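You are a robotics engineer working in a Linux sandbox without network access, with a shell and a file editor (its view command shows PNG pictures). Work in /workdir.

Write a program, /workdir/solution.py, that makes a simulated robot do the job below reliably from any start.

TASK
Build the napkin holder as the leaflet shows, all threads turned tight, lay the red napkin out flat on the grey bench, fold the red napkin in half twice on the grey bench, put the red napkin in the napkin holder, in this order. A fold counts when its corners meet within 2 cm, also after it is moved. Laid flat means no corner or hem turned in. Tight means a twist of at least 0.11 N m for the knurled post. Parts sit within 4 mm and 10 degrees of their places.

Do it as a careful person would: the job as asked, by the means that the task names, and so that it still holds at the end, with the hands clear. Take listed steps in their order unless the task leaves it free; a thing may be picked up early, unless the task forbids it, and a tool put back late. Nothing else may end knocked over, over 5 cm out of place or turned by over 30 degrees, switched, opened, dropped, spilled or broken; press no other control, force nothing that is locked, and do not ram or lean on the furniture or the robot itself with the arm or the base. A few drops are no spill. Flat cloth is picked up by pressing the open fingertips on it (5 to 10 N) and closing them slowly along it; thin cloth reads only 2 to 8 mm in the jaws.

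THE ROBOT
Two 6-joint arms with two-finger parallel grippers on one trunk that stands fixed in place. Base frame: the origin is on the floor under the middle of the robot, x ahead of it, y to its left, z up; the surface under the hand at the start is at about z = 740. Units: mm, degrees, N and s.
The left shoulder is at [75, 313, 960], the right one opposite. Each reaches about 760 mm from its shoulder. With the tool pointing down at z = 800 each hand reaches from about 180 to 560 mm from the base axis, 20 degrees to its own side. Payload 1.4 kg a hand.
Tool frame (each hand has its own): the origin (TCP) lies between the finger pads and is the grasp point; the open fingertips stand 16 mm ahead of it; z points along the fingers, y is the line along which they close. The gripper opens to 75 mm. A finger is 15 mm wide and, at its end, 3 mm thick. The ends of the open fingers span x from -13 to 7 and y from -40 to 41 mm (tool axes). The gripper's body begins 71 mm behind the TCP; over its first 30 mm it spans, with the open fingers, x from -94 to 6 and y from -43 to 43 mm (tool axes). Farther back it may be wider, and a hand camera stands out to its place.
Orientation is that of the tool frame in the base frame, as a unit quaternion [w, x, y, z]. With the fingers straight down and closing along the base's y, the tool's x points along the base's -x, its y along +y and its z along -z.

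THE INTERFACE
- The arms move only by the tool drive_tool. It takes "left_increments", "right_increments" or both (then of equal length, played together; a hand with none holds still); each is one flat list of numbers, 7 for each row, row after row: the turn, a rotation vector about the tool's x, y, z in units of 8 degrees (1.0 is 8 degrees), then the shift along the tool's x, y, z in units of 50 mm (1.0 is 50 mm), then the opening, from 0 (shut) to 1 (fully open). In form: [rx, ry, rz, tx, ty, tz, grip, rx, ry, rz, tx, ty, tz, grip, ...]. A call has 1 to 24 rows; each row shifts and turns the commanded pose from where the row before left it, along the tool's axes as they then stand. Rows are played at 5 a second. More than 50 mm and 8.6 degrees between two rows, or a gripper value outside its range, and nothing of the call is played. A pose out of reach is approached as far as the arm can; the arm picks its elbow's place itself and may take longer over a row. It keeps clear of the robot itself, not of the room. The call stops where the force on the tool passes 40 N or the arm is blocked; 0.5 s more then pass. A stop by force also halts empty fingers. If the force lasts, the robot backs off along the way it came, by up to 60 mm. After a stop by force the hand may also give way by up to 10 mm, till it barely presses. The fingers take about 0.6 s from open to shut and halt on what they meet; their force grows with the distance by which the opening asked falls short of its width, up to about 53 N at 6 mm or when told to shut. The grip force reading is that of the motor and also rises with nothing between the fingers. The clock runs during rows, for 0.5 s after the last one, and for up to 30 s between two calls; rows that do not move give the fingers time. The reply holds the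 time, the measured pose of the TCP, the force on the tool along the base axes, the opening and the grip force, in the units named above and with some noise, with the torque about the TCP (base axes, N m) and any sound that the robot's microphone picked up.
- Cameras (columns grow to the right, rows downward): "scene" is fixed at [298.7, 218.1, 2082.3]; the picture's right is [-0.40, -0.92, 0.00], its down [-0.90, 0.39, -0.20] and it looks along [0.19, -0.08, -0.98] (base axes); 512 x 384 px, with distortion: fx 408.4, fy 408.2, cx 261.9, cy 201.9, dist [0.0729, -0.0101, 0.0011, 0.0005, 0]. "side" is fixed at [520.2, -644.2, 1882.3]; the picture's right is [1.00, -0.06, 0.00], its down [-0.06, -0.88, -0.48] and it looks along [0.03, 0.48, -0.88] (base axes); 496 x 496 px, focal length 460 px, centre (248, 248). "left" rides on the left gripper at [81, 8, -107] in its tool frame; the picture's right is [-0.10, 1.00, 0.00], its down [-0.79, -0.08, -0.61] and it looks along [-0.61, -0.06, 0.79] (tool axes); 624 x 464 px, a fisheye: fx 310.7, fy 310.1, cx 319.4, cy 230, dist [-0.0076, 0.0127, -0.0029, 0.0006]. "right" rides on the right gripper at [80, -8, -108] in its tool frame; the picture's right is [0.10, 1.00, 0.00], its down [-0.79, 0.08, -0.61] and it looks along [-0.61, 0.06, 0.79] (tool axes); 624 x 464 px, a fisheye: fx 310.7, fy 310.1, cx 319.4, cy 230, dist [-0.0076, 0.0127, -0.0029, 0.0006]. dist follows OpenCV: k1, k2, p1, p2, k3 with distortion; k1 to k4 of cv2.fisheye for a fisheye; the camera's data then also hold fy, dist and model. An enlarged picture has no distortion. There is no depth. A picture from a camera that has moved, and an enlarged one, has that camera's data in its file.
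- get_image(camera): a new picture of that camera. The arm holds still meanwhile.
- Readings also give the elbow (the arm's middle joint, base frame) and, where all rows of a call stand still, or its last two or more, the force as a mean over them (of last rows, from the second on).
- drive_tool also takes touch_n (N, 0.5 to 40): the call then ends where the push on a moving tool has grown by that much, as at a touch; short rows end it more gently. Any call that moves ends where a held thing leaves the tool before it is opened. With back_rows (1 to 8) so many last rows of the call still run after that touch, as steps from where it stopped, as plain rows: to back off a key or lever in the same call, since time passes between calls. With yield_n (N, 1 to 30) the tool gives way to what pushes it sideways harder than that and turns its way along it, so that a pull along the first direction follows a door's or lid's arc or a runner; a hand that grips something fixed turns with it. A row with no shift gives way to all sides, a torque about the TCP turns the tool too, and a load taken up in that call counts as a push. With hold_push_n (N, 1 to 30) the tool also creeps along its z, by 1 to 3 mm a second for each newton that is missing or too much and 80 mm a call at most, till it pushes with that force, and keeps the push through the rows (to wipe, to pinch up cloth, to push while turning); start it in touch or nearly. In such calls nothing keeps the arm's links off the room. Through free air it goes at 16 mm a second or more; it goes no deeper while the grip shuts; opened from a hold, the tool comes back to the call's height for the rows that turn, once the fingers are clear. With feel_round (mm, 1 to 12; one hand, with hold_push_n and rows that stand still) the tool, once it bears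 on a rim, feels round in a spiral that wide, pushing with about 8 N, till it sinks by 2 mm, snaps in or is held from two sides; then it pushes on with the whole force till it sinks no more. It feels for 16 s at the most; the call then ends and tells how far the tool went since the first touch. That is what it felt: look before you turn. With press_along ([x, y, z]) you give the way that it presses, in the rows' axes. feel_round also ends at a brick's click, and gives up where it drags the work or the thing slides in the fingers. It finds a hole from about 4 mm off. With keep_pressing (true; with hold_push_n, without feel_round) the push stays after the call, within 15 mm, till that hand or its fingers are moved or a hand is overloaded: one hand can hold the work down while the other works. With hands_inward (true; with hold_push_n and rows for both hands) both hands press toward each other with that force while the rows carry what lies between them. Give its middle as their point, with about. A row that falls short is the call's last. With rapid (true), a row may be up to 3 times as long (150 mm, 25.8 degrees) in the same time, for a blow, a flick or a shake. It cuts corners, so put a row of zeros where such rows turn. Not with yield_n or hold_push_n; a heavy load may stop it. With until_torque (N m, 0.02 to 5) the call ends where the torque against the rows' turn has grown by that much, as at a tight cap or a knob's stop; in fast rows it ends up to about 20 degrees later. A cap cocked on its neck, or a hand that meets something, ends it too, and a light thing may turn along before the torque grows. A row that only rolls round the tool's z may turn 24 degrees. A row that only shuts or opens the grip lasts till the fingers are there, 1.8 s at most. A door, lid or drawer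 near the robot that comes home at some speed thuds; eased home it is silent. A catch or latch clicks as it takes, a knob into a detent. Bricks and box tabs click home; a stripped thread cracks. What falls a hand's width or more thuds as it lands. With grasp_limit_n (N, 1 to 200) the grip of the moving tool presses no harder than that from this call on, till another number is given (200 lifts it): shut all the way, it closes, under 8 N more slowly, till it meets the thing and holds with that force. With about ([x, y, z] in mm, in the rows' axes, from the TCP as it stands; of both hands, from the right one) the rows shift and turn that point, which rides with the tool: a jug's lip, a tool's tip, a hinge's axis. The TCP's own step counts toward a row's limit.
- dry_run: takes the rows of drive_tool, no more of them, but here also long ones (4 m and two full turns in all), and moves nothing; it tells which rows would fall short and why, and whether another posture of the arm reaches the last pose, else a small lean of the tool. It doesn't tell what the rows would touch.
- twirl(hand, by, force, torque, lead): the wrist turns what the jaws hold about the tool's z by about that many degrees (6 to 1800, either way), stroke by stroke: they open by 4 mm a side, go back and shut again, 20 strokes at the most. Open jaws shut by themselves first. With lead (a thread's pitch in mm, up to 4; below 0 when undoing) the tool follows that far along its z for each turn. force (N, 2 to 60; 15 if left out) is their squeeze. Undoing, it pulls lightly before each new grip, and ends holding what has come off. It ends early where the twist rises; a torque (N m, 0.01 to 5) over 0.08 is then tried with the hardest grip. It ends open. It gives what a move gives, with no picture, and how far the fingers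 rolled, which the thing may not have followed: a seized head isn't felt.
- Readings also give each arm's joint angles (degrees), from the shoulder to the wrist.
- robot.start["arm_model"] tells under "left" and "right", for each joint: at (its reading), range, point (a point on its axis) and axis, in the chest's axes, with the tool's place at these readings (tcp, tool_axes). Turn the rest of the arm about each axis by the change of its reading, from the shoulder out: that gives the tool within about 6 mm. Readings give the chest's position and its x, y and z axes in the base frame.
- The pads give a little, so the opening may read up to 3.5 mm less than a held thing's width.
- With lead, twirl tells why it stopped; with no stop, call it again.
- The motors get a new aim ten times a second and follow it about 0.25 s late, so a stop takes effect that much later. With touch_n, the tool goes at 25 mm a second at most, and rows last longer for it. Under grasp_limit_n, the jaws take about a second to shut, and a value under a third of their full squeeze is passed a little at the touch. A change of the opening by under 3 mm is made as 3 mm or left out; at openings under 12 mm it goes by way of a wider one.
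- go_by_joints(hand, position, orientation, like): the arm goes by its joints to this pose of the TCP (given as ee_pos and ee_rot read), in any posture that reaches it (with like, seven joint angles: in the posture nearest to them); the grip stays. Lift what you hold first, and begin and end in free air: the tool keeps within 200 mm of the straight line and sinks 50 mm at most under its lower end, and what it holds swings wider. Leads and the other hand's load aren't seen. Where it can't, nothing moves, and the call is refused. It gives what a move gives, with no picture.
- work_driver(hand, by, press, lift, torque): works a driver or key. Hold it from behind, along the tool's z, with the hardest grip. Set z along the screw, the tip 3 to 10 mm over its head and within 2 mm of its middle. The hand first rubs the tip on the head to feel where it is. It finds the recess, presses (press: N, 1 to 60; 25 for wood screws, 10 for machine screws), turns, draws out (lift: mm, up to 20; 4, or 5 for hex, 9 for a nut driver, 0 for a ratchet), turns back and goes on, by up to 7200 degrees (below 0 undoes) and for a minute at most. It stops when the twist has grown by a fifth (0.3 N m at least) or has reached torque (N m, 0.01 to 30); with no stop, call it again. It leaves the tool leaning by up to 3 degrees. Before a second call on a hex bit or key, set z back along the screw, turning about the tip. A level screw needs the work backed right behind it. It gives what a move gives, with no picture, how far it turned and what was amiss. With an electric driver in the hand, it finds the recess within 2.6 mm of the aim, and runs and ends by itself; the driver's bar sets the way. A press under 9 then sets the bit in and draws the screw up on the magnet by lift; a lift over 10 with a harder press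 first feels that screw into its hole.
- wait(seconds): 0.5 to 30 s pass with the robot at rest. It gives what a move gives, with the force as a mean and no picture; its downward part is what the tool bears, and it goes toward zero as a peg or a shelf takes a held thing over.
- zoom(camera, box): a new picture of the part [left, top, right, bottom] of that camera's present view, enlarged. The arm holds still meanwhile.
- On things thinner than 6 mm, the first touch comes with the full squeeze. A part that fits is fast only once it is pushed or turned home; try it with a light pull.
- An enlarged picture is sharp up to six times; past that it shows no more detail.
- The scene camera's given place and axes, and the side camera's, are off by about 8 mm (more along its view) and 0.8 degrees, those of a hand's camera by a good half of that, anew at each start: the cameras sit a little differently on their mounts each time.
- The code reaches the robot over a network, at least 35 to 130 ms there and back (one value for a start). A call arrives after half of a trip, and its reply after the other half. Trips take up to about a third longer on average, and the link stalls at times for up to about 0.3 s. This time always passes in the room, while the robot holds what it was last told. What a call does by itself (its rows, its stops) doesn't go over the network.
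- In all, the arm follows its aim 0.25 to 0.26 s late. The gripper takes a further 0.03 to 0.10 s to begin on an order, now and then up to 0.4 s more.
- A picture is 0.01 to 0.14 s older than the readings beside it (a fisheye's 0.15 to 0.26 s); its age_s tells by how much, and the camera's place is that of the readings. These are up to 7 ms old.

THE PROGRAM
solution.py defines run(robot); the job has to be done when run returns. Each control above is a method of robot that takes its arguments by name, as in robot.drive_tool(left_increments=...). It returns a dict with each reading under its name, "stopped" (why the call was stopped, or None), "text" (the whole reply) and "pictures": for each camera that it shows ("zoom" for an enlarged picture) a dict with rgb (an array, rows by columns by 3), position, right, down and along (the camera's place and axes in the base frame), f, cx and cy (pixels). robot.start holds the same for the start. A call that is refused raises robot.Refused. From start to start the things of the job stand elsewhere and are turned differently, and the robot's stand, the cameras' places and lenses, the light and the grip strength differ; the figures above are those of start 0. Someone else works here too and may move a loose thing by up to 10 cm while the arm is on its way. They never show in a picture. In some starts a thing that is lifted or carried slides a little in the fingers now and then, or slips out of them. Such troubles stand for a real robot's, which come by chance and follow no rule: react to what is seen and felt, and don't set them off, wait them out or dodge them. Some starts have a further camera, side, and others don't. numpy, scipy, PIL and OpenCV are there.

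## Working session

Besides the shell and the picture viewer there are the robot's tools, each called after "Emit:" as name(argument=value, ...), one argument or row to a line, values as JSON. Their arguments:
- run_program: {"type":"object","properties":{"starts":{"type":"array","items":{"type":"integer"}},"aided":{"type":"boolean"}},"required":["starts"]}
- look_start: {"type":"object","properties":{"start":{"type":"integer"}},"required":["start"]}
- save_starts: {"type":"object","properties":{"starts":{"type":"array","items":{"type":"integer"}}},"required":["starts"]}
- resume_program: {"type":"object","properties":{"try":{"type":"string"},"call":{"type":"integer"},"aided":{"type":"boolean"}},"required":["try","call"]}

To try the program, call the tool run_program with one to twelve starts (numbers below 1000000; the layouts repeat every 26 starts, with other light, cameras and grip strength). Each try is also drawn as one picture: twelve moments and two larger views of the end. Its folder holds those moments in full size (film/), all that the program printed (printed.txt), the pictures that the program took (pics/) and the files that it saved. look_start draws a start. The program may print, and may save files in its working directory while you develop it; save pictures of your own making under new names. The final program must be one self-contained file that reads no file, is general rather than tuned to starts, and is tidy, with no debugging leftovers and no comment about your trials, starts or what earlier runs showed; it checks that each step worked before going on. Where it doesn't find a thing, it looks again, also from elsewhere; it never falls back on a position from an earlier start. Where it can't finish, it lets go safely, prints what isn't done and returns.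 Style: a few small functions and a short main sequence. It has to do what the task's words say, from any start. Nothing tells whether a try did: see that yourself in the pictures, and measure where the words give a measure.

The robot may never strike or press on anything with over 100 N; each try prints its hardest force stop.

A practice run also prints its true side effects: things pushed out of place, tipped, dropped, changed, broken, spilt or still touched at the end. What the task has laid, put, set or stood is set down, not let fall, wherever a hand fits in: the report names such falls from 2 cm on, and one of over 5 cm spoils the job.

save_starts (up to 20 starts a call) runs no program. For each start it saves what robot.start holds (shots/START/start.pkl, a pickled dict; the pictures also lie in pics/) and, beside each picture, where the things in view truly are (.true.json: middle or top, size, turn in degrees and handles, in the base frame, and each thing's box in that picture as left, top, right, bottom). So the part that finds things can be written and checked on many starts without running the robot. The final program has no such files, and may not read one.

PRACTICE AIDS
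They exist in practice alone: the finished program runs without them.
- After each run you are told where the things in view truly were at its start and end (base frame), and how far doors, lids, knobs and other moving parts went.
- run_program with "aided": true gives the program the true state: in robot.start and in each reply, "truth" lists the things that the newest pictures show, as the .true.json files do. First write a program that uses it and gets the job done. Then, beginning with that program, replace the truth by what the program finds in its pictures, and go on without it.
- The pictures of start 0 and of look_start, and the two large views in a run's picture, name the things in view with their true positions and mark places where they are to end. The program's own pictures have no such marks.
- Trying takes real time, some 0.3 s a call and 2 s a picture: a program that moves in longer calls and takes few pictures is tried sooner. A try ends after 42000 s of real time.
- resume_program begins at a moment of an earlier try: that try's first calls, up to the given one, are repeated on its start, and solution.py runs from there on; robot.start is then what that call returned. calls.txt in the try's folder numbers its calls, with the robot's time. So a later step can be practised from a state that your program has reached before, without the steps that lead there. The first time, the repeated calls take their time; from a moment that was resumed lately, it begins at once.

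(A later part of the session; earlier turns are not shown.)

View /workdir/a.png

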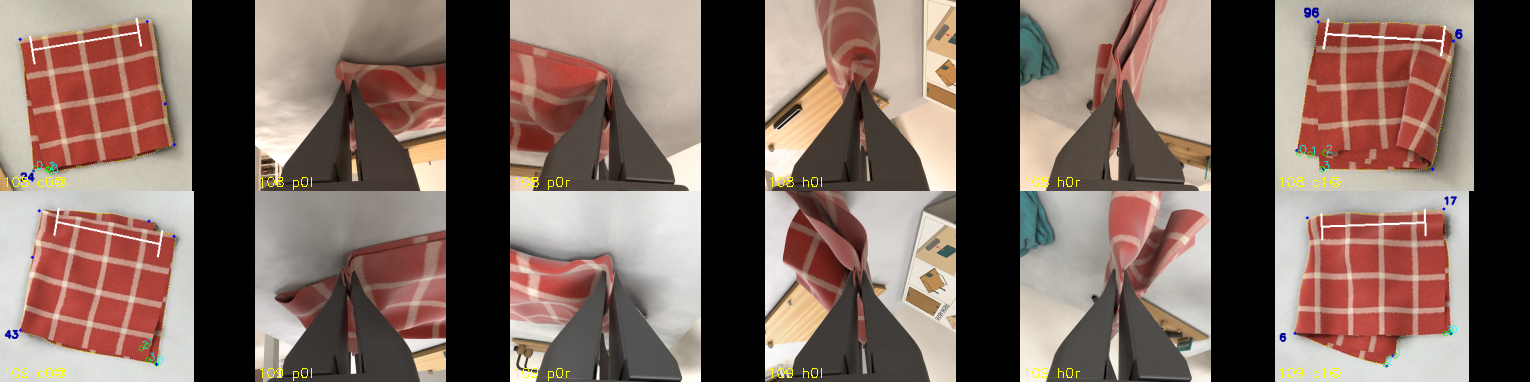

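```bash
cd /workdir
cat > tests/d3.py <<'EOF'
VARS = [dict(relief=0), dict(relief=16), dict(relief=24), dict(relief=11)]
def first_t(run):
    import re
    return int(re.search(r'checkpoint t_\d+: call (\d+)', open(f'/workdir/runs/{run}/log.txt').read())[1])
def edge_view(room, h, name):
    v = h.picture(); z = room.rig.zoom(v, carry(h.pose, box((0,), (-48, 48), (-25, 50)))); keep(z, name)
def phase(cloth, pinch):
    steps = np.arange(-75, 75); aside = np.arange(0, 16, 2)[:, None] * square_to(pinch.closing) * np.sign(square_to(pinch.closing) @ (cloth.centre - pinch.place))
    return wave_shift(stripe_wave(cloth.read(cloth.red, strip(pinch.place, pinch.closing, steps, aside)), steps))
def before(hand, cloth, pinch):
    view, tip, steps = hand.picture(), carry(hand.pose, FINGERTIPS)[:2], np.arange(-25, 25)
    aside = np.arange(0, 16, 2)[:, None] * square_to(pinch.closing) * np.sign(square_to(pinch.closing) @ (cloth.centre - pinch.place))
    pixels = view.project(np.pad(strip(tip, pinch.closing, steps, aside), [(0, 0), (0, 0), (0, 1)], constant_values=CLOTH_Z))
    return phase(cloth, pinch) - wave_shift(stripe_wave(redness(np.log(sample(view.rgb, pixels) + 20.0)), steps))
def even_pinch(room, cloth, targets, relief=0, press=7, pace=6):
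    rig = room.rig
    for hand, (tool, pinch) in targets.items(): travel(room, hand, backed(tool, 45), pinch.opening)
    shifts = {h: np.zeros(3) for h in targets}
    goal = lambda z: {h: moved(t, z * Z + shifts[h]) for h, (t, p) in targets.items()}
    sweep(rig, {h: [g] for h, g in goal(4).items()}, 20); rig.settle(goal(4), 2.0, 1)
    for h, (t, p) in targets.items(): shifts[h] = seen_shift(h, cloth, p.place, shifts[h])
    rig.settle(goal(4), 1.3, 3)
    rests = {h: moved(h.aim, -6 * Z) for h in targets}
    pressed = lambda h, w, share=1.0, jig=0.0: (h.pushing(rests[h], -share * press * Z, FINGERTIPS) @ shift(jig), w)
    for k in range(4):
        rig.drive({h: [pressed(h, h.opening, s) for s in (0, 0.3, 0.6, 1, 1)] for h in targets})
        miss = {h: before(h, cloth, p) for h, (t, p) in targets.items()}; print('   before', [round(m, 1) for m in miss.values()])
        if max(map(abs, miss.values())) < 1.2 or k == 3: break
        rig.drive({h: [(moved(rests[h], z * Z), h.opening) for z in (0, 9)] for h in targets})
        for h, (t, p) in targets.items():
            by = -np.r_[p.closing, 0] * miss[h]; rests[h] = moved(rests[h], by); shifts[h] = shifts[h] + by
        rig.drive({h: [(moved(rests[h], z * Z), h.opening) for z in (9, 9, 5)] for h in targets})
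    widths = lambda h: np.arange(h.opening, max(relief - 1, 11), -pace)[1:]
    if relief:
        e = rig.drive({h: [pressed(h, w, 1, 0.6 * (i % 2)) for i, w in enumerate([*widths(h), relief, relief])] + [(moved(rests[h], z * Z), w) for z, w in ((0, relief), (7, relief), (7, relief), (7, 0), (7, 0))] for h in targets})
        if e: rig.drive({h: [(moved(rests[h], 7 * Z), 0)] * 2 for h in targets})
    else:
        e = rig.drive({h: [pressed(h, w, 1, 0.6 * (i % 2)) for i, w in enumerate([*widths(h), 0, 0])] for h in targets})
        if e: rig.drive({h: [pressed(h, h.width)] * 2 + [pressed(h, 0)] * 3 for h in targets})
        sweep(rig, {h: [r] for h, r in rests.items()}, 15)
    for _ in range(8):
        if any(h.squeeze < 25 and h.width > PLEAT for h in targets): rig.update(rig.robot.wait(seconds=0.7))
    say('  pinch', e and e[:40], k, [round(m, 1) for m in miss.values()], 'after', [round(off_middle(h, cloth, p, 34), 1) for h, (t, p) in targets.items()], [h.width for h in targets])
    return shifts
def rel(tc, frame):
    p = carry(inv(frame), tc)[:, :2]; return f'gap {pair_gaps(tc)[-1]} ' + str((p - p.min(0)).round().astype(int).T.tolist()) + f' at {p.min(0).round()}'
def plan_fold2(room, c, opened, insets=(20, 14), opening=72):
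    frame, size = c.rectangle(); way = frame[:2, 0] * np.sign(frame[:2, 0] @ opened)
    ps = [middle_pinch(c, at(frame)[:2] + s * size[0] / 2 * way, -s * way, i, opening, False, 7, 6) for s, i in zip((1, -1), insets)]
    ph = np.array([phase(c, p) for p in ps]); print('   phases', ph)
    return fold_drape(room, [p._replace(place=p.place + (f - ph.mean()) * p.closing) for p, f in zip(ps, ph)])
def lay(room, d, name):
    rig = room.rig
    sweep(rig, d.paths(1, 7), 40); rig.update(rig.robot.wait(seconds=1.0)); sweep(rig, d.paths(7, 8), 15); landing = 8 + len(d.pull.swing)
    for h in rig.hands: edge_view(room, h, f'{name}{h.name[0]}')
    rig.drive({hand: [(tool, 0) for tool in path] for hand, path in d.paths(8, landing).items()}, rapid=True); sweep(rig, d.paths(landing, -2), 14)
    parting = d.pull.parting; shares = np.linspace(0, 1, 2 + parting // 15)[1:]; w = [h.width for h in rig.hands]
    e = rig.drive({hand: [(blend(*path[:2], share), share * parting) for share in shares] + [(blend(*path[1:], share), parting) for share in (0, 0.4, 1)] for hand, path in d.paths(-3).items()})
    if e: say('release', e[:80]); let_go(rig, dict.fromkeys(rig.hands, 30), 50)
    c = look(room, name); say(' ', name, w, rel(c.tc, d.end)); return c
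@guard
def run(robot):
    src = f'090_start{start_no()}'
    room, _ = restore(robot, src, first_t(src)); relink(room); rig = room.rig; var = VARS[(run_no() - 110) // 2 % len(VARS)]; say(var)
    for h in rig.hands: h.squeeze = 0
    c = look(room, 't'); tag[0] = 'f2'
    d = plan_fold2(room, c, unit(c.tc.mean(0)[:2] - c.centre)); mark(c, d); say('start', carry(inv(d.start), c.tc)[:, :2].round().astype(int).T.tolist(), round(d.cost))
    d.shifts = even_pinch(room, c, {hand: (path[0], d.grips[hand][1]) for hand, path in d.paths(0, 1).items()}, **var)
    c = lay(room, d, 'f2')
    if pair_gaps(c.tc)[-1] < 35:
        d = fold_drape(room, edge_pinches(c, X[:2])); mark(c, d); print('  start', rel(c.tc, d.start))
        d.shifts = pinch_up(room, c, {hand: (path[0], d.grips[hand][1]) for hand, path in d.paths(0, 1).items()})
        lay(room, d, 's')
EOF
python3 build.py tests/cloth_common.py tests/d3.py
```

```text
(no output)
```

Emit:
resume_program(
  try="090_start3",
  call=109,
  aided=true,
)

```text
start 3: the program ran to its end; ended at 244 s after 47 calls; force stops 0; side effects: none; picture: runs/110_start3/film.png
truly, at the start (base frame, mm): napkin holder middle [508.0, -368.0, 752.0], turned 42.0 degrees; name plate middle [340.0, 391.0, 769.0], turned -103.0 degrees; wire rail middle [527.0, 383.0, 778.0], turned -103.0 degrees; knurled post middle [647.0, 407.0, 751.0], turned 43.0 degrees; wire rail middle [510.0, 315.0, 778.0], turned -103.0 degrees; knurled post middle [386.0, 378.0, 760.0], turned -58.0 degrees; red napkin middle [506.0, -6.0, 759.0], its own corners [[539.0, 16.0, 741.0], [593.0, -76.0, 742.0], [491.0, -103.0, 741.0], [377.0, 105.0, 741.0]], 24% lying open; grey bench top [648.0, -20.0, 740.0], turned -90.0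 degrees; napkin holder top [508.0, -368.0, 752.0], turned 42.0 degrees; rail board middle [465.0, 361.0, 755.0], turned -103.0 degrees
truly, at the end (base frame, mm): napkin holder middle [508.0, -368.0, 752.0], turned 42.0 degrees; name plate middle [340.0, 391.0, 769.0], turned -103.0 degrees; wire rail middle [527.0, 383.0, 778.0], turned -103.0 degrees; knurled post middle [647.0, 407.0, 751.0], turned 43.0 degrees; wire rail middle [510.0, 315.0, 778.0], turned -103.0 degrees; knurled post middle [386.0, 378.0, 760.0], turned -58.0 degrees; red napkin middle [394.0, 26.0, 745.0], its own corners [[491.0, 55.0, 741.0], [443.0, 54.0, 740.0], [457.0, -91.0, 741.0], [485.0, -71.0, 741.0]], 31% lying open; grey bench top [648.0, -20.0, 740.0], turned -90.0 degrees; napkin holder top [508.0, -368.0, 752.0], turned 42.0 degrees; rail board middle [465.0, 361.0, 755.0], turned -103.0 degrees
{'relief': 0}
start [[196, -181, -187, 190], [-90, -95, -93, -91]] 20
  pinch None 3 [np.float64(5.3), np.float64(3.4)] after [np.float64(0.7), np.float64(3.5)] [11.2, 10.9]
  f2 [11.2, 10.5] gap 150 [[48, 0, 14, 42], [146, 145, 0, 20]] at [121. -92.]
```

Emit:
resume_program(
  try="090_start2",
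  call=106,
  aided=true,
)

```text
start 2: the program ran to its end; ended at 306 s after 82 calls; force stops 2, the hardest at 45 N; side effects: none; picture: runs/111_start2/film.png
truly, at the start (base frame, mm): napkin holder middle [501.0, -301.0, 752.0], turned -152.0 degrees; name plate middle [334.0, 392.0, 769.0], turned -69.0 degrees; wire rail middle [491.0, 491.0, 778.0], turned -69.0 degrees; knurled post middle [388.0, 492.0, 757.0], turned -115.0 degrees; wire rail middle [517.0, 426.0, 778.0], turned -69.0 degrees; knurled post middle [673.0, 387.0, 751.0], turned 4.0 degrees; red napkin middle [492.0, 147.0, 760.0], its own corners [[519.0, 202.0, 741.0], [597.0, 111.0, 741.0], [521.0, 47.0, 741.0], [347.0, 227.0, 741.0]], 24% lying open; grey bench top [648.0, 80.0, 740.0], turned -90.0 degrees; napkin holder top [501.0, -301.0, 752.0], turned -152.0 degrees; rail board middle [453.0, 439.0, 755.0], turned -69.0 degrees
truly, at the end (base frame, mm): napkin holder middle [501.0, -301.0, 752.0], turned -152.0 degrees; name plate middle [334.0, 392.0, 769.0], turned -69.0 degrees; wire rail middle [491.0, 491.0, 778.0], turned -69.0 degrees; knurled post middle [388.0, 492.0, 757.0], turned -115.0 degrees; wire rail middle [517.0, 426.0, 778.0], turned -69.0 degrees; knurled post middle [673.0, 387.0, 751.0], turned 4.0 degrees; red napkin middle [393.0, 19.0, 745.0], its own corners [[478.0, 122.0, 741.0], [468.0, 110.0, 742.0], [464.0, 111.0, 743.0], [483.0, 104.0, 741.0]], 26% lying open; grey bench top [648.0, 80.0, 740.0], turned -90.0 degrees; napkin holder top [501.0, -301.0, 752.0], turned -152.0 degrees; rail board middle [453.0, 439.0, 755.0], turned -69.0 degrees
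{'relief': 0}
start [[-190, 186, 185, -186], [94, 94, 93, 95]] 30
  pinch stopped in row 10 (left hand): the held  3 [np.float64(2.1), np.float64(4.0)] after [np.float64(0.3), np.float64(5.5)] [3.1, 3.6]
  f2 [3.4, 3.6] gap 24 [[20, 19, 18, 0], [15, 1, 0, 15]] at [129. 102.]
  s [3.1, 2.6] gap 20 [[14, 4, 0, 19], [18, 6, 7, 0]] at [136.  90.]
```

Emit:
resume_program(
  try="090_start3",
  call=109,
  aided=true,
)

```text
start 3: the program ran to its end; ended at 245 s after 46 calls; force stops 0; side effects: none; picture: runs/112_start3/film.png
truly, at the start (base frame, mm): napkin holder middle [508.0, -368.0, 752.0], turned 42.0 degrees; name plate middle [340.0, 391.0, 769.0], turned -103.0 degrees; wire rail middle [527.0, 383.0, 778.0], turned -103.0 degrees; knurled post middle [647.0, 407.0, 751.0], turned 43.0 degrees; wire rail middle [510.0, 315.0, 778.0], turned -103.0 degrees; knurled post middle [386.0, 378.0, 760.0], turned -58.0 degrees; red napkin middle [506.0, -6.0, 759.0], its own corners [[539.0, 16.0, 741.0], [593.0, -76.0, 742.0], [491.0, -103.0, 741.0], [377.0, 105.0, 741.0]], 24% lying open; grey bench top [648.0, -20.0, 740.0], turned -90.0 degrees; napkin holder top [508.0, -368.0, 752.0], turned 42.0 degrees; rail board middle [465.0, 361.0, 755.0], turned -103.0 degrees
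truly, at the end (base frame, mm): napkin holder middle [508.0, -368.0, 752.0], turned 42.0 degrees; name plate middle [340.0, 391.0, 769.0], turned -103.0 degrees; wire rail middle [527.0, 383.0, 778.0], turned -103.0 degrees; knurled post middle [647.0, 407.0, 751.0], turned 43.0 degrees; wire rail middle [510.0, 315.0, 778.0], turned -103.0 degrees; knurled post middle [386.0, 378.0, 760.0], turned -58.0 degrees; red napkin middle [365.0, 47.0, 743.0], its own corners [[470.0, -35.0, 741.0], [448.0, -46.0, 741.0], [435.0, -55.0, 741.0], [453.0, -40.0, 741.0]], 27% lying open; grey bench top [648.0, -20.0, 740.0], turned -90.0 degrees; napkin holder top [508.0, -368.0, 752.0], turned 42.0 degrees; rail board middle [465.0, 361.0, 755.0], turned -103.0 degrees
{'relief': 16}
start [[196, -181, -187, 190], [-90, -95, -93, -91]] 20
  pinch None 3 [np.float64(2.3), np.float64(-5.0)] after [np.float64(-3.2), np.float64(0.5)] [11.6, 2.7]
  f2 [11.6, 2.7] gap 40 [[35, 13, 0, 18], [20, 9, 0, 15]] at [113. -56.]
```

Emit:
resume_program(
  try="090_start2",
  call=106,
  aided=true,
)

```text
start 2: the program ran to its end; ended at 261 s after 46 calls; force stops 0; side effects: none; picture: runs/113_start2/film.png
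truly, at the start (base frame, mm): napkin holder middle [501.0, -301.0, 752.0], turned -152.0 degrees; name plate middle [334.0, 392.0, 769.0], turned -69.0 degrees; wire rail middle [491.0, 491.0, 778.0], turned -69.0 degrees; knurled post middle [388.0, 492.0, 757.0], turned -115.0 degrees; wire rail middle [517.0, 426.0, 778.0], turned -69.0 degrees; knurled post middle [673.0, 387.0, 751.0], turned 4.0 degrees; red napkin middle [492.0, 147.0, 760.0], its own corners [[519.0, 202.0, 741.0], [597.0, 111.0, 741.0], [521.0, 47.0, 741.0], [347.0, 227.0, 741.0]], 24% lying open; grey bench top [648.0, 80.0, 740.0], turned -90.0 degrees; napkin holder top [501.0, -301.0, 752.0], turned -152.0 degrees; rail board middle [453.0, 439.0, 755.0], turned -69.0 degrees
truly, at the end (base frame, mm): napkin holder middle [501.0, -301.0, 752.0], turned -152.0 degrees; name plate middle [334.0, 392.0, 769.0], turned -69.0 degrees; wire rail middle [491.0, 491.0, 778.0], turned -69.0 degrees; knurled post middle [388.0, 492.0, 757.0], turned -115.0 degrees; wire rail middle [517.0, 426.0, 778.0], turned -69.0 degrees; knurled post middle [673.0, 387.0, 751.0], turned 4.0 degrees; red napkin middle [409.0, 13.0, 747.0], its own corners [[516.0, 18.0, 741.0], [531.0, 24.0, 741.0], [468.0, 127.0, 742.0], [477.0, 111.0, 741.0]], 27% lying open; grey bench top [648.0, 80.0, 740.0], turned -90.0 degrees; napkin holder top [501.0, -301.0, 752.0], turned -152.0 degrees; rail board middle [453.0, 439.0, 755.0], turned -69.0 degrees
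{'relief': 16}
start [[-190, 186, 185, -186], [94, 94, 93, 95]] 30
  pinch None 3 [np.float64(0.9), np.float64(-0.4)] after [np.float64(2.4), np.float64(4.6)] [10.4, 2.6]
  f2 [2.1, 2.6] gap 121 [[48, 63, 0, 9], [0, 6, 109, 93]] at [140.   4.]
```

```bash
cd /workdir; for r in 110_start3 111_start2 112_start3 113_start2; do grep -E "before|phases|seen" runs/$r/log.txt | sed 's/np.float64//g; s/0\.[0-9]\{5,\}//g' | tr -d '\n'; echo; done; cd dev; rm -f ../a.png; S=250 ../py seq.py "110_start3 111_start2" f2l f2r f2@ sl sr s@
```

```text
   phases [-0.4 -5. ]   seen left [-2 -1]     seen right [-2  5]     before [(4.4), (4.6)]   before [(4.3), (3.1)]   before [(4.9), (4.4)]   before [(5.3), (3.4)]
   phases [6.7 4.9]   seen left [-4  2]     seen right [ 8 16]     before [(2.9), (5.0)]   before [(-2.1), (6.1)]   before [(3.7), (3.7)]   before [(2.1), (4.0)]
   phases [-0.4 -5. ]   seen left [-1  1]     seen right [-1  6]     before [(4.4), (-3.1)]   before [(2.8), (-5.3)]   before [(1.7), (-5.2)]   before [(2.3), (-5.0)]
   phases [6.7 4.9]   seen left [-3  1]     seen right [ 8 13]     before [(3.0), (4.3)]   before [(3.4), (5.3)]   before [(3.8), (-0.5)]   before [(0.9), (-0.4)]
```

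View /workdir/a.png

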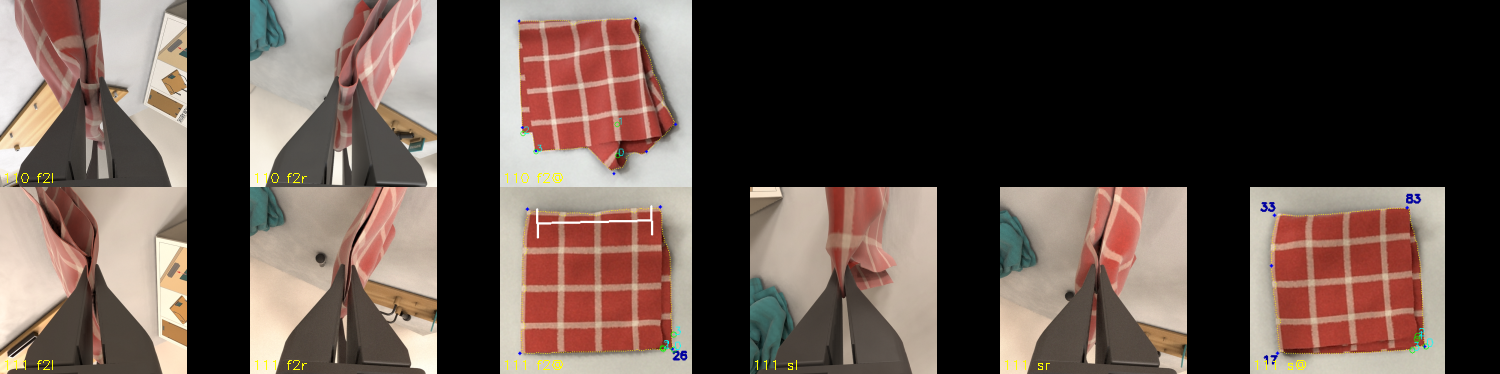

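```bash
cd /workdir
grep -n "^def \|^class " src/c_plan.py src/d_survey.py src/f_assemble.py | cut -d: -f2- | cut -c1-110 | tr '\n' ';'; echo; sed -n '/^def lane/,$p' src/f_assemble.py | head -150
```

```text
9:class Room:;63:def place_balls(poses, balls):;69:def trunk_gap(hand, tools, balls):;75:def ball_gap(a, b):;80:def arm_balls(hand, tool, width=None):;86:def route(room, hand, goal, margin):;117:def travel(room, hand, goal, opening=None):;130:def rest_pose(hand):;134:def park_pose(room, hand):;144:def park(room, *hands):;151:def attitudes(tilts=(0, 15, 30, 45), step=15):;160:def lookouts(room, hand, point, distances, lowest=850.0, gaze=(-0.3, 0, 1)):;169:def gaze_of(hand, tools, point):;173:def look_at(room, hand, point, distance, along=-Z, lowest=850.0):;8:class Plan:;26:def best_rectangle(plan, score, half, band, yaws):;41:def within(points, centre, half):;45:def find_bench(view):;54:def bench_colours(plan, bench):;60:def own_hand(view, camera):;65:def oriented(view, guess, turns, mark, look, before):;78:def sight_boards(room):;98:def find_boards(room):;111:def calibrate_mount(hand, views):;119:class Calibration:;171:def varied_lookouts(room, hand, point, distances, count):;184:def survey(room):;12:def backed(tools, by):;16:def seat_margins(room, part, grips):;25:def seating_grips(room, part):;34:def gaps_beside(kind, grasp, width, numbers):;42:def plan_meeting(room, giver, part, grasp, width, numbers, merits):;74:def pick_margins(room, hand, part, without=()):;90:def choose_pick(room, hand, part, wanted):;110:def run_in(hand, tool, opening):;118:def close_on(room, hand, part, number, opening):;129:def lift_out(room, hand, part, in_stands):;150:def swung(rail, view):;171:def check_grasp(room, hand):;190:def grounded(room, part, view):;197:def look_closely(room, part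, view):;207:def take(room, hand, part, number, opening):;218:def pick_up(room, part):;239:def first_to_take(room, part):;250:def release(room, hand, spare=10.0):;256:def put_down(room, hand):;279:def pass_on(room, part):;309:def sight_holder(room, view, hiding=(), reaches=NEAR_SEARCH):;322:def watch(room, part, seat):;335:def sight_seat(room, part):;360:def held_well(hand):;366:def over_seat(room, part):;386:def hover(room, part, seat, height):;395:def probes(kind):;403:def push_in(room, part, seat, depth):;427:def stands_in(room, part):;436:def strokes(hand, seat):;444:def screw_on(room, part, seat):;474:def click_in(room, part, seat):;493:def slot_in(room, part, seat):;508:def workable(room, holder, spare):;524:def lane(room, holder):;529:def dragged(holder, point, by):;536:def plan_drag(room):;556:def drag_holder(room):;574:def fit_step(room, part):;596:def find_again(room, part):;607:def persist(room, what, step, recover, most=10):;626:def build_holder(room):;
def lane(room, holder):
    """The width of bench that is left for the napkin between the holder and the board."""
    return carry(inv(room.bench) @ room.board, BOARD[0].points)[:, 1].min() - carry(inv(room.bench) @ holder, HOLDER[0].points)[:, 1].max()


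def dragged(holder, point, by):
    """Where the holder ends when one point of it is dragged."""
    lever = point - at(holder)
    swing = np.degrees(np.cross(lever, by)[2] / (lever[:2] @ lever[:2] + 170 ** 2))
    return pose(point + by) @ turn(Z, swing) @ pose(-point) @ holder


def plan_drag(room):
    """The socket grip, in the holder's frame, and the shortest drag that bring the holder within reach and make room for the napkin."""
    hand = room.rig.right
    sockets = box((-SOCKET_X, SOCKET_X), (-SOCKET_Y, SOCKET_Y), (HOLDER_TOP + 4,))
    for width, far, way, socket in itertools.product((LANE + 20, LANE - 20, 0), range(20, 181, 15), (180, 160, 200, 140, 220, 120, 240, 100, 260, 80, 280, 0), sockets):
        by = far * turn(Z, way)[:3, 0]
        holder = dragged(room.holder, carry(room.holder, socket), by)
        rim = carry(holder, box(*[np.linspace(-HOLDER_HALF, HOLDER_HALF, 5)] * 2, (8,)))
        free = within(rim, room.bench, BENCH_SIZE / 2 + 25).all() and all(block.distance(rim).min() > -10 for block in room.heap)
        if free and lane(room, holder) > width and workable(room, holder, 22):
            tools = pose(carry(room.holder, socket)) @ attitudes((0, 15)) @ shift(z=-16)
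            slack = np.min([hand.slack(t) for t in (tools, backed(tools, LOOK_BACK), moved(tools, by), moved(backed(tools, 45), by))], 0)
            tools = tools[slack > 4]
            tools = tools[room.clearance(hand, tools, 32, other=False) > 1] if len(tools) else tools
            if len(tools):
                inward = unit(at(room.holder) - carry(room.holder, socket))
                return inv(room.holder) @ tools[np.argmax(-tools[:, :3, 0] @ inward - 10 * tools[:, 2, 2])], by
    raise Failed("the holder cannot be brought within reach")


def drag_holder(room):
    """Pull the holder along by one of its sockets."""
    hand = room.rig.right
    grip, by = plan_drag(room)
    print("   drag", at(grip), by)
    travel(room, hand, backed(room.holder @ grip, LOOK_BACK), 50)
    tool = sight_holder(room, hand.picture())[0].value @ grip
    run_in(hand, tool, 32)
    if 11 < hand.jaws(0) < 20:
        for goal in hand.line(moved(hand.pose, by), 20, hand.pose) + [moved(hand.pose, by)]:
            hand.go(hand.corrected(goal, 0.9, 70), 12)
        place_holder(room, dragged(room.holder, carry(tool, (0, 0, 16)), (at(hand.pose) - at(tool)) * [1, 1, 0]))
        hand.go(hand.pose)
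    release(room, hand, 16)
    hand.go(backed(hand.aim, 30), opening=50)
    sight_holder(room, hand.picture(), reaches=WIDE_SEARCH)


def fit_step(room, part):
    """Take the next step with a part, from whichever hand has it."""
    left, right = room.rig.hands
    if not workable(room, room.holder, -4 if right.part or left.part else 4):
        if right.part:
            put_down(room, right)
        drag_holder(room)
    elif not left.part and not right.part:
        pick_up(room, first_to_take(room, part))
    elif part not in (left.part, right.part):
        put_down(room, left if left.part else right)
    elif left.part:
        pass_on(room, part)
    elif not held_well(right):
        put_down(room, right)
    else:
        room.rig.heard = ""
        part.fast = {POST: screw_on, RAIL: click_in, PLATE: slot_in}[part.kind](room, part, over_seat(room, part))
        place_holder(room, room.holder)
    return part.fast


def find_again(room, part):
    """Look anew at the bench and at the part; a held one that gives trouble is laid down, to be taken afresh."""
    relocate(room)
    for hand in room.rig.hands:
        if hand.part and check_grasp(room, hand) and room.mishaps % 3:
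            return
        if hand.part:
            return put_down(room, hand)
    search(room, part)


def persist(room, what, step, recover, most=10):
    """Take steps till one tells that the thing is done; after a mishap, recover first."""
    room.mishaps, amiss = 0, False
    for _ in range(3 * most):
        try:
            if amiss:
                recover()
            amiss = False
            if step():
                return
        except Mishap as mishap:
            print(f"Trying again: {mishap}.")
            room.mishaps, amiss = room.mishaps + 1, True
        if room.mishaps > most:
            break
        checkpoint(room, what)
    raise Failed(f"I could not {what}")


def build_holder(room):
    """Fit the parts in the leaflet's order."""
    list_parts(room)
    for part in room.parts[:2]:
        persist(room, "find both posts", lambda: search(room, part) or True, lambda: relocate(room), 3)
    if lane(room, room.holder) < LANE:
        persist(room, "make room", lambda: drag_holder(room) or True, lambda: relocate(room))
    for part in room.parts:
        persist(room, f"fit a {part.kind.name}", lambda: fit_step(room, part), lambda: find_again(room, part))
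```

```bash
cd /workdir && sed -n '/^class Room/,$p' src/c_plan.py | head -135
```

```text
class Room:
    """What is known of the bench and the things on it."""

    def __init__(self, robot):
        self.rig = Rig(robot)
        self.bench = self.holder = self.board = None
        self.parts, self.heap, self.clutter = [], [], []
        self.mishaps, self.chance = 0, np.random.default_rng(0)

    def whims(self, shape):
        """Random additions to the scores of plans, so that after mishaps other plans get their turn."""
        return self.chance.normal(0, min(self.mishaps, 4), shape)

    def fixtures(self):
        """The bench, and walls that may stand beside and behind it."""
        x, y = BENCH_SIZE / 2
        return [Block(self.bench @ shift(z=-200), (x, y, 200)), Block(self.bench @ shift(y=y + 215), (2000, 200, 2000)),
                Block(self.bench @ shift(x=x + 200), (200, 2000, 2000))]

    def obstacles(self, without=()):
        blocks = self.fixtures() + self.heap + self.clutter
        if self.holder is not None:
            blocks += [Block(self.holder, (HOLDER_HALF, HOLDER_HALF, HOLDER_TOP)), Block(self.board, (*BOARD_HALF, BOARD_TOP))]
            blocks += [capsule(*carry(self.board, [(x, y, 5), (x, y, 24)]), 8) for x in (-35, 35) for y in (-22, 140)]
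            blocks += [capsule(*carry(self.holder, [(x, y, 5), (x, y, SOCKET_TOP - 6)]), 7)
                       for x in (-SOCKET_X, SOCKET_X) for y in (-SOCKET_Y, SOCKET_Y)]
            blocks += [Block(self.holder @ shift(y=SLOT_Y), (39, 6, SLOT_TOP)), Block(self.board @ shift(y=-128), (24, 7, 22))]
            blocks += [Block(self.holder @ shift(x, STUD_Y), (0, 0, STUD_TOP - 3), 3) for x in (-STUD_X, STUD_X)]
            blocks += [Block(self.board @ shift(x, -75), (0, 0, 16), 3) for x in (-41, 41)]
        for part in self.parts:
            if part not in without and part.pose is not None:
                blocks += part.blocks()
        return blocks

    def clearance(self, hand, tools, width=None, without=(), other=None, load=True):
        """For each tool pose, the least distance from the hand and its load to anything else."""
        tools = np.asarray(tools).reshape(-1, 4, 4)
        balls = hand_balls(hand.opening if width is None else width)
        if hand.part is not None and load:
            balls = np.r_[balls, place_balls(hand.grasp, hand.part.balls)]
        points, least = place_balls(tools, balls)[..., :3], trunk_gap(hand, tools, balls)
        for block in self.obstacles([*without, hand.part]):
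            near = norm(tools[:, :3, 3] - block.centre) < block.reach + 340
            if near.any():
                least[near] = np.minimum(least[near], (block.distance(points[near]) - balls[:, 3]).min(1))
        partner = self.rig.other(hand)
        if other is not False:
            theirs = arm_balls(partner, partner.aim if other is None else other) + [0, 0, 0, 20]
            theirs = theirs[theirs[:, 3] > 29]
            least = np.minimum(least, (norm(points[:, balls[:, 3] > 9, None] - theirs[:, :3])
                                       - balls[balls[:, 3] > 9, 3:] - theirs[:, 3]).min((1, 2)))
        return least


def place_balls(poses, balls):
    """Balls carried by one or many poses."""
    centres = balls[:, :3] @ np.swapaxes(poses[..., :3, :3], -1, -2) + poses[..., None, :3, 3]
    return np.concatenate([centres, np.broadcast_to(balls[:, 3:], (*centres.shape[:-1], 1))], -1)


def trunk_gap(hand, tools, balls):
    """The room left to the robot's own trunk, which it keeps clear of by its motors' readings."""
    points = place_balls(hand.motors(tools), balls)[..., :3]
    return np.min([block.distance(points) - balls[:, 3] for block in TRUNK], (0, -1))


def ball_gap(a, b):
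    """The least distance from one or many sets of balls to another."""
    return (norm(a[..., None, :3] - b[:, :3]) - a[..., None, 3] - b[:, 3]).min((-1, -2))


def arm_balls(hand, tool, width=None):
    upper, fore, wrist, _ = arm_frames(hand.side, hand.joints(tool))
    links = np.r_[np.linspace(at(upper), at(fore), 5), np.linspace(at(fore), at(wrist), 5)]
    return np.r_[place_balls(tool, hand_balls(hand.opening if width is None else width)), np.c_[links, np.full(10, 64.0)]]


def route(room, hand, goal, margin):
    """A free way through the air to the goal, as poses."""
    start = hand.aim
    ends = room.clearance(hand, [start, goal])
    best, best_gap = None, -np.inf
    aside, inward, chance = hand.side * 110 * Y + 40 * Z, 60 * Z - 180 * X, room.chance
    ways = [(0, 0, 0), (50 * Z, 50 * Z, 0), (0, 90 * Z, 0), (90 * Z, 0, 0), (110 * Z, 110 * Z, 0), (0, aside, 0), (aside, 0, 0), (aside, aside, 0),
            (-80 * start[:3, 2], 0, 0), (0, -80 * goal[:3, 2], 0), (-80 * start[:3, 2], -80 * goal[:3, 2], 0), (60 * Z, 60 * Z, 1), (0, 0, 1)]
    ways += [(inward, 0, 0), (0, inward, 0), (inward, 0, 1), (0, inward, 1)]
    ways += [(chance.normal(aside / 3, 60) * (i % 3 != 0), chance.normal(aside / 3, 60) * (i % 3 != 1), i % 2) for i in range(90)]
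    for leave, arrive, by_home in ways:
        stops = [moved(start, leave), *[rest_pose(hand)] * by_home, moved(goal, arrive)]
        if np.any(hand.slack(stops) < np.minimum(0.5, hand.slack([start, *[start] * by_home, goal]) - 0.1)):
            continue
        path = hand.line(stops[0]) if np.any(leave) else []
        for a, b in zip(stops, stops[1:]):
            path += hand.arc(b, a)
        path += hand.line(goal, start=stops[-1]) if np.any(arrive) else []
        dense = [blend(a, b, share) for a, b in zip([start] + path, path) for share in (0.5, 1.0)]
        gone = np.array([[apart(p, end)[0] for end in (start, goal)] for p in dense])
        wanted = np.minimum(margin, (ends - 2 + 0.15 * gone).min(1))
        gap = (room.clearance(hand, dense) - wanted).min()
        if gap > best_gap:
            best, best_gap = path, gap
        if gap >= 0:
            break
    if best_gap < 4 - margin:
        raise Mishap(f"no free way for the {hand.name} hand to {at(goal).round()}")
    return best


def travel(room, hand, goal, opening=None):
    """Move a hand through the air; where it is held up, it tries a wider way."""
    if np.any(np.array(apart(hand.aim, hand.pose)) > (30, 10)):
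        hand.command = hand.read.copy()
    for margin in (12, 30, 50):
        path = route(room, hand, goal, margin)
        hand.follow(path + path[-1:], opening)
        if np.all(np.array(apart(hand.pose, goal)) < np.array((9, 2.2)) * (1 if margin == 12 else 1.6)):
            return
        hand.command = hand.read.copy()
    raise Mishap(f"the {hand.name} hand is blocked")


def rest_pose(hand):
    return shift(290, 340 * hand.side, 960) @ DOWN


def park_pose(room, hand):
    """A pose far to the hand's own side, clear of the walls."""
    for y, yaw in ((470, 30), (470, 0), (445, 0), (420, 0), (395, 0), (370, 0)):
        tool = shift(200, y * hand.side, 980) @ turn(Z, yaw * hand.side) @ DOWN
        balls = place_balls(tool, hand_balls(JAW_SPAN))
        if min((wall.distance(balls[:, :3]) - balls[:, 3]).min() for wall in room.fixtures()) > 20:
            break
    return tool
```

```bash
cd /workdir; sed -n '/^def park(/,/^def attitudes/p' src/c_plan.py; sed -n '/^def survey/,$p' src/d_survey.py; grep -n -A22 "^def relocate\|^def find_clutter" src/*.py | cut -d- -f3- | cut -c1-190; sed -n '/^def place_holder/,/^$/p' src/*.py; sed -n '/^def workable/,/^def lane/p' src/f_assemble.py; sed -n '/^def sight_holder/,/^def watch/p' src/f_assemble.py; cat dev/stowmap.py | cut -c1-200
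```

```text
def park(room, *hands):
    """Move hands out of the scene camera's way."""
    for hand in hands:
        if apart(hand.aim, park_pose(room, hand))[0] > 15:
            travel(room, hand, park_pose(room, hand))


def attitudes(tilts=(0, 15, 30, 45), step=15):
def survey(room):
    """Find the bench, the holder and the parts board, and calibrate arms and cameras on them."""
    rig = room.rig
    room.bench = find_bench(View(rig.robot.start["pictures"]["scene"]))
    room.holder, room.board = find_boards(room)
    calibration = Calibration(room)
    for hand, own, far in ((rig.right, "holder", "board"), (rig.left, "board", "holder")):
        views = [look_at(room, hand, at(getattr(room, own)), 380, lowest=900)]
        for opening in (40, JAW_SPAN):
            hand.jaws(opening)
            views.append(hand.picture())
        calibrate_mount(hand, views)
        good = 0
        for name, distances, count in ((own, (300, 400), 6), (far, (450, 560), 2)):
            for tool in varied_lookouts(room, hand, at(getattr(room, name)), distances, count):
                with contextlib.suppress(Failed):
                    travel(room, hand, tool)
                good += calibration.add(hand.picture(), name, WIDE_SEARCH if good < 3 else NEAR_SEARCH)
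        if good < 3:
            raise Failed(f"the {hand.name} camera does not show the boards")
        park(room, hand)
    calibration.add_scene()
src/e_parts.py:132:def find_clutter(room):
    """Note the napkin's heap and whatever else stands on the bench as obstacles."""
    plan = bench_plan(room, room.rig.overview(), BENCH_Z, 5.0)
    room.grey = np.median(plan.logs[plan.seen], 0)
    red, yellow, light = bench_colours(plan, room.bench)
    rough = ndimage.maximum_filter(light, 3) - ndimage.minimum_filter(light, 3)
    free = ndimage.binary_erosion(plan.seen, iterations=4) & ~within(plan.points, room.holder, HOLDER_HALF + 15)
    free &= ~within(plan.points, room.board, BOARD_HALF + 15)
    napkin, teal = free & (red > 0.3) & (red > 1.8 * yellow), free & (red < -0.2)
    others = free & ((np.hypot(red, yellow) > 0.2) | (rough > 0.22)) & ~ndimage.binary_dilation(napkin | teal, iterations=5)
    room.heap = heap_blocks(plan, napkin, 34)
    room.clutter = heap_blocks(plan, teal, 90) + heap_blocks(plan, others, 280)


def template(kind, lying, ray, cell):
    """Weights that are positive on a part's outline as seen along a ray, and negative just round it."""
    span = int((np.ptp(kind.points, axis=0).max() / 2 + 30) / cell)
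    mask = np.zeros((2 * span + 1,) * 2, np.uint8)
    for solid in kind.solids:
        points = carry(lying, solid.points)
        flat = points[:, :2] - np.outer(points[:, 2] - 10, ray[:2] / ray[2])
        cv2.fillConvexPoly(mask, cv2.convexHull(np.int32(16 * (flat[:, ::-1] / cell + span))), 1, shift=4)
    band = cv2.dilate(mask, disc(7 / cell)) - mask

src/e_parts.py:318:def relocate(room):
    """Look anew at the whole bench, where things may have been moved."""
    holder, board = find_boards(room)
    if np.any(np.array(apart(holder, room.holder)) > (8, 2)):
        place_holder(room, holder)
    if np.any(np.array(apart(board, room.board)) > (8, 2.5)):
        place_board(room, board)
    park(room, *room.rig.hands)
    find_clutter(room)
def place_holder(room, seen):
    room.holder = flat_pose(*at(seen)[:2], heading(seen[:3, 0]))
    for part in room.parts:
        if part.fast:
            part.pose = room.holder @ part.seat

def workable(room, holder, spare):
    """Whether the right hand reaches all the empty seats of the holder at this pose, with some mm to spare."""
    hand = room.rig.right
    holder = moved(holder, spare * unit((at(holder) - shoulder(hand.side)) * [1, 1, 0]))
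    for part in room.parts:
        if part.kind is POST and not part.fast:
            if len(strokes(hand, holder @ part.seat)) < 8:
                return False
        elif not part.fast:
            tools = ((holder @ part.seat @ part.kind.turns)[:, None] @ part.kind.grips[:part.kind.last]).reshape(-1, 4, 4)
            good = (np.minimum(hand.slack(tools), hand.slack(moved(tools, 45 * Z))) > 3) & (tools[:, 2, 2] < -0.7)
            if not np.any(good & (trunk_gap(hand, tools, hand_balls(16)) > 5)):
                return False
    return True


def lane(room, holder):
def sight_holder(room, view, hiding=(), reaches=NEAR_SEARCH):
    """The holder's pose as a hand's camera sees it, and that sight."""
    camera, holder = [view.tool, view.hand.mount], Unknown(room.holder, (reaches[0] / 3,) * 2 + (2,), (0.5, 0.5, reaches[0] / 10))
    hiding = own_hand(view, camera) + [([holder, p.seat], p.kind.solids) for p in room.parts if p.fast] + list(hiding)
    sight = Sight(view, camera, [holder], HOLDER, hiding)
    share = fit([sight], [holder], reaches)
    trace(sight, f"holder {share:.2f}")
    if share < 0.55:
        raise Mishap("the holder is not where it was")
    place_holder(room, holder.value)
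    return holder, sight


def watch(room, part, seat):
from built import *
import lib,time
lib.print=lambda *a,**k:None
room=built(9); room.heap=[]; room.clutter=[]; room.board=flat_pose(500,450,0)
pin=[Pinch(np.array([320.,130+s*76]),-X[:2],opening=66) for s in (1,-1)]
for x in (380,440,500):
  for y in (-110,-160,-210,-260):
    out=[]
    for yaw in range(-60,46,15):
        place_holder(room,flat_pose(x,y,yaw)); d=Drape(room,[[p] for p in pin],X[:2],room.holder@shift(-58,0,14),STOW_PULL).plan(); out.append(f'{min(d.cost,999):4.0f}')
    print(x,y,*out)
```

```bash
cd /workdir/dev && cat > pat.py <<'EOF'
from vc import *
import glob,re
for f in sorted(glob.glob('/workdir/runs/090_start*/log.txt')):
    for m in re.finditer(r'^(r\d+) open (\S+)',open(f).read(),re.M):
        if float(m[2])>=0.99:
            r=f.split('/')[-2]; c=cl(r,m[1]); k=flat_corners(c)
            if k is None: continue
            k=np.array([k[norm(k-t).argmin()] for t in c.tc]); out=[]
            for a,b,d in ((0,1,3),(1,0,2),(0,3,1),(3,0,2)):
                way=unit(k[b]-k[a]); side=unit(k[d]-k[a]); st=np.arange(13,113)
                out.append(FIRST_STRIPE+wave_shift(stripe_wave(c.read(c.red,strip(k[a],way,st,np.arange(20,120,2)[:,None]*side)),st-FIRST_STRIPE)))
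            print(r,m[1],np.round(out,1),norm(k-np.roll(k,1,0)).round(),norm(c.tc-np.roll(c.tc,1,0)).round())
EOF
../py pat.py 2>&1 | tail -14; ls /workdir/runs/*/{f2*,s_*,s,s0,s1,c0}.pk 2>/dev/null | grep -v -E "hang|down|f2[lr]|far|pinch|open|_side|_left|_right" | sed 's/.workdir.runs.//; s/.pk//' | tr '\n' ' '
```

```text
090_start3 r2 [43.8 35.5 41.2 34.1] [373. 379. 371. 373.] [369. 375. 368. 373.]
090_start5 r2 [42.4 38.4 42.9 34.6] [374. 383. 371. 371.] [372. 378. 369. 367.]
018_start2/s1 028_start2/f2 030_start2/f2 062_start11/f2 063_start24/f2 064_start3/f2 066_start3/f2 067_start3/f2 068_start3/f2 069_start3/f2 070_start3/f2 071_start3/f2 072_start3/f2 073_start3/f2 074_start3/f2 074_start3/s0 074_start3/s1 078_start3/f2 079_start3/f2 079_start3/s0 080_start3/f2 080_start3/s0 081_start3/f2 082_start3/f2 083_start3/f2 086_start3/f2 089_start3/f2 090_start16/f2_2 090_start16/f2_8 090_start16/s_8 090_start2/f2_2 090_start2/f2_8 090_start2/s_2 090_start2/s_8 090_start24/f2_3 090_start24/s_3 090_start3/f2_2 090_start3/f2_9 090_start3/s_2 090_start3/s_9 090_start9/f2_6 090_start9/s_6 091_start2/f2 096_start2/f2 098_start2/f2 106_start3/f2 107_start2/f2 108_start2/c0 108_start2/f2 109_start3/c0 109_start3/f2 110_start3/f2 111_start2/f2 111_start2/s 112_start3/f2 113_start2/f2 
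```

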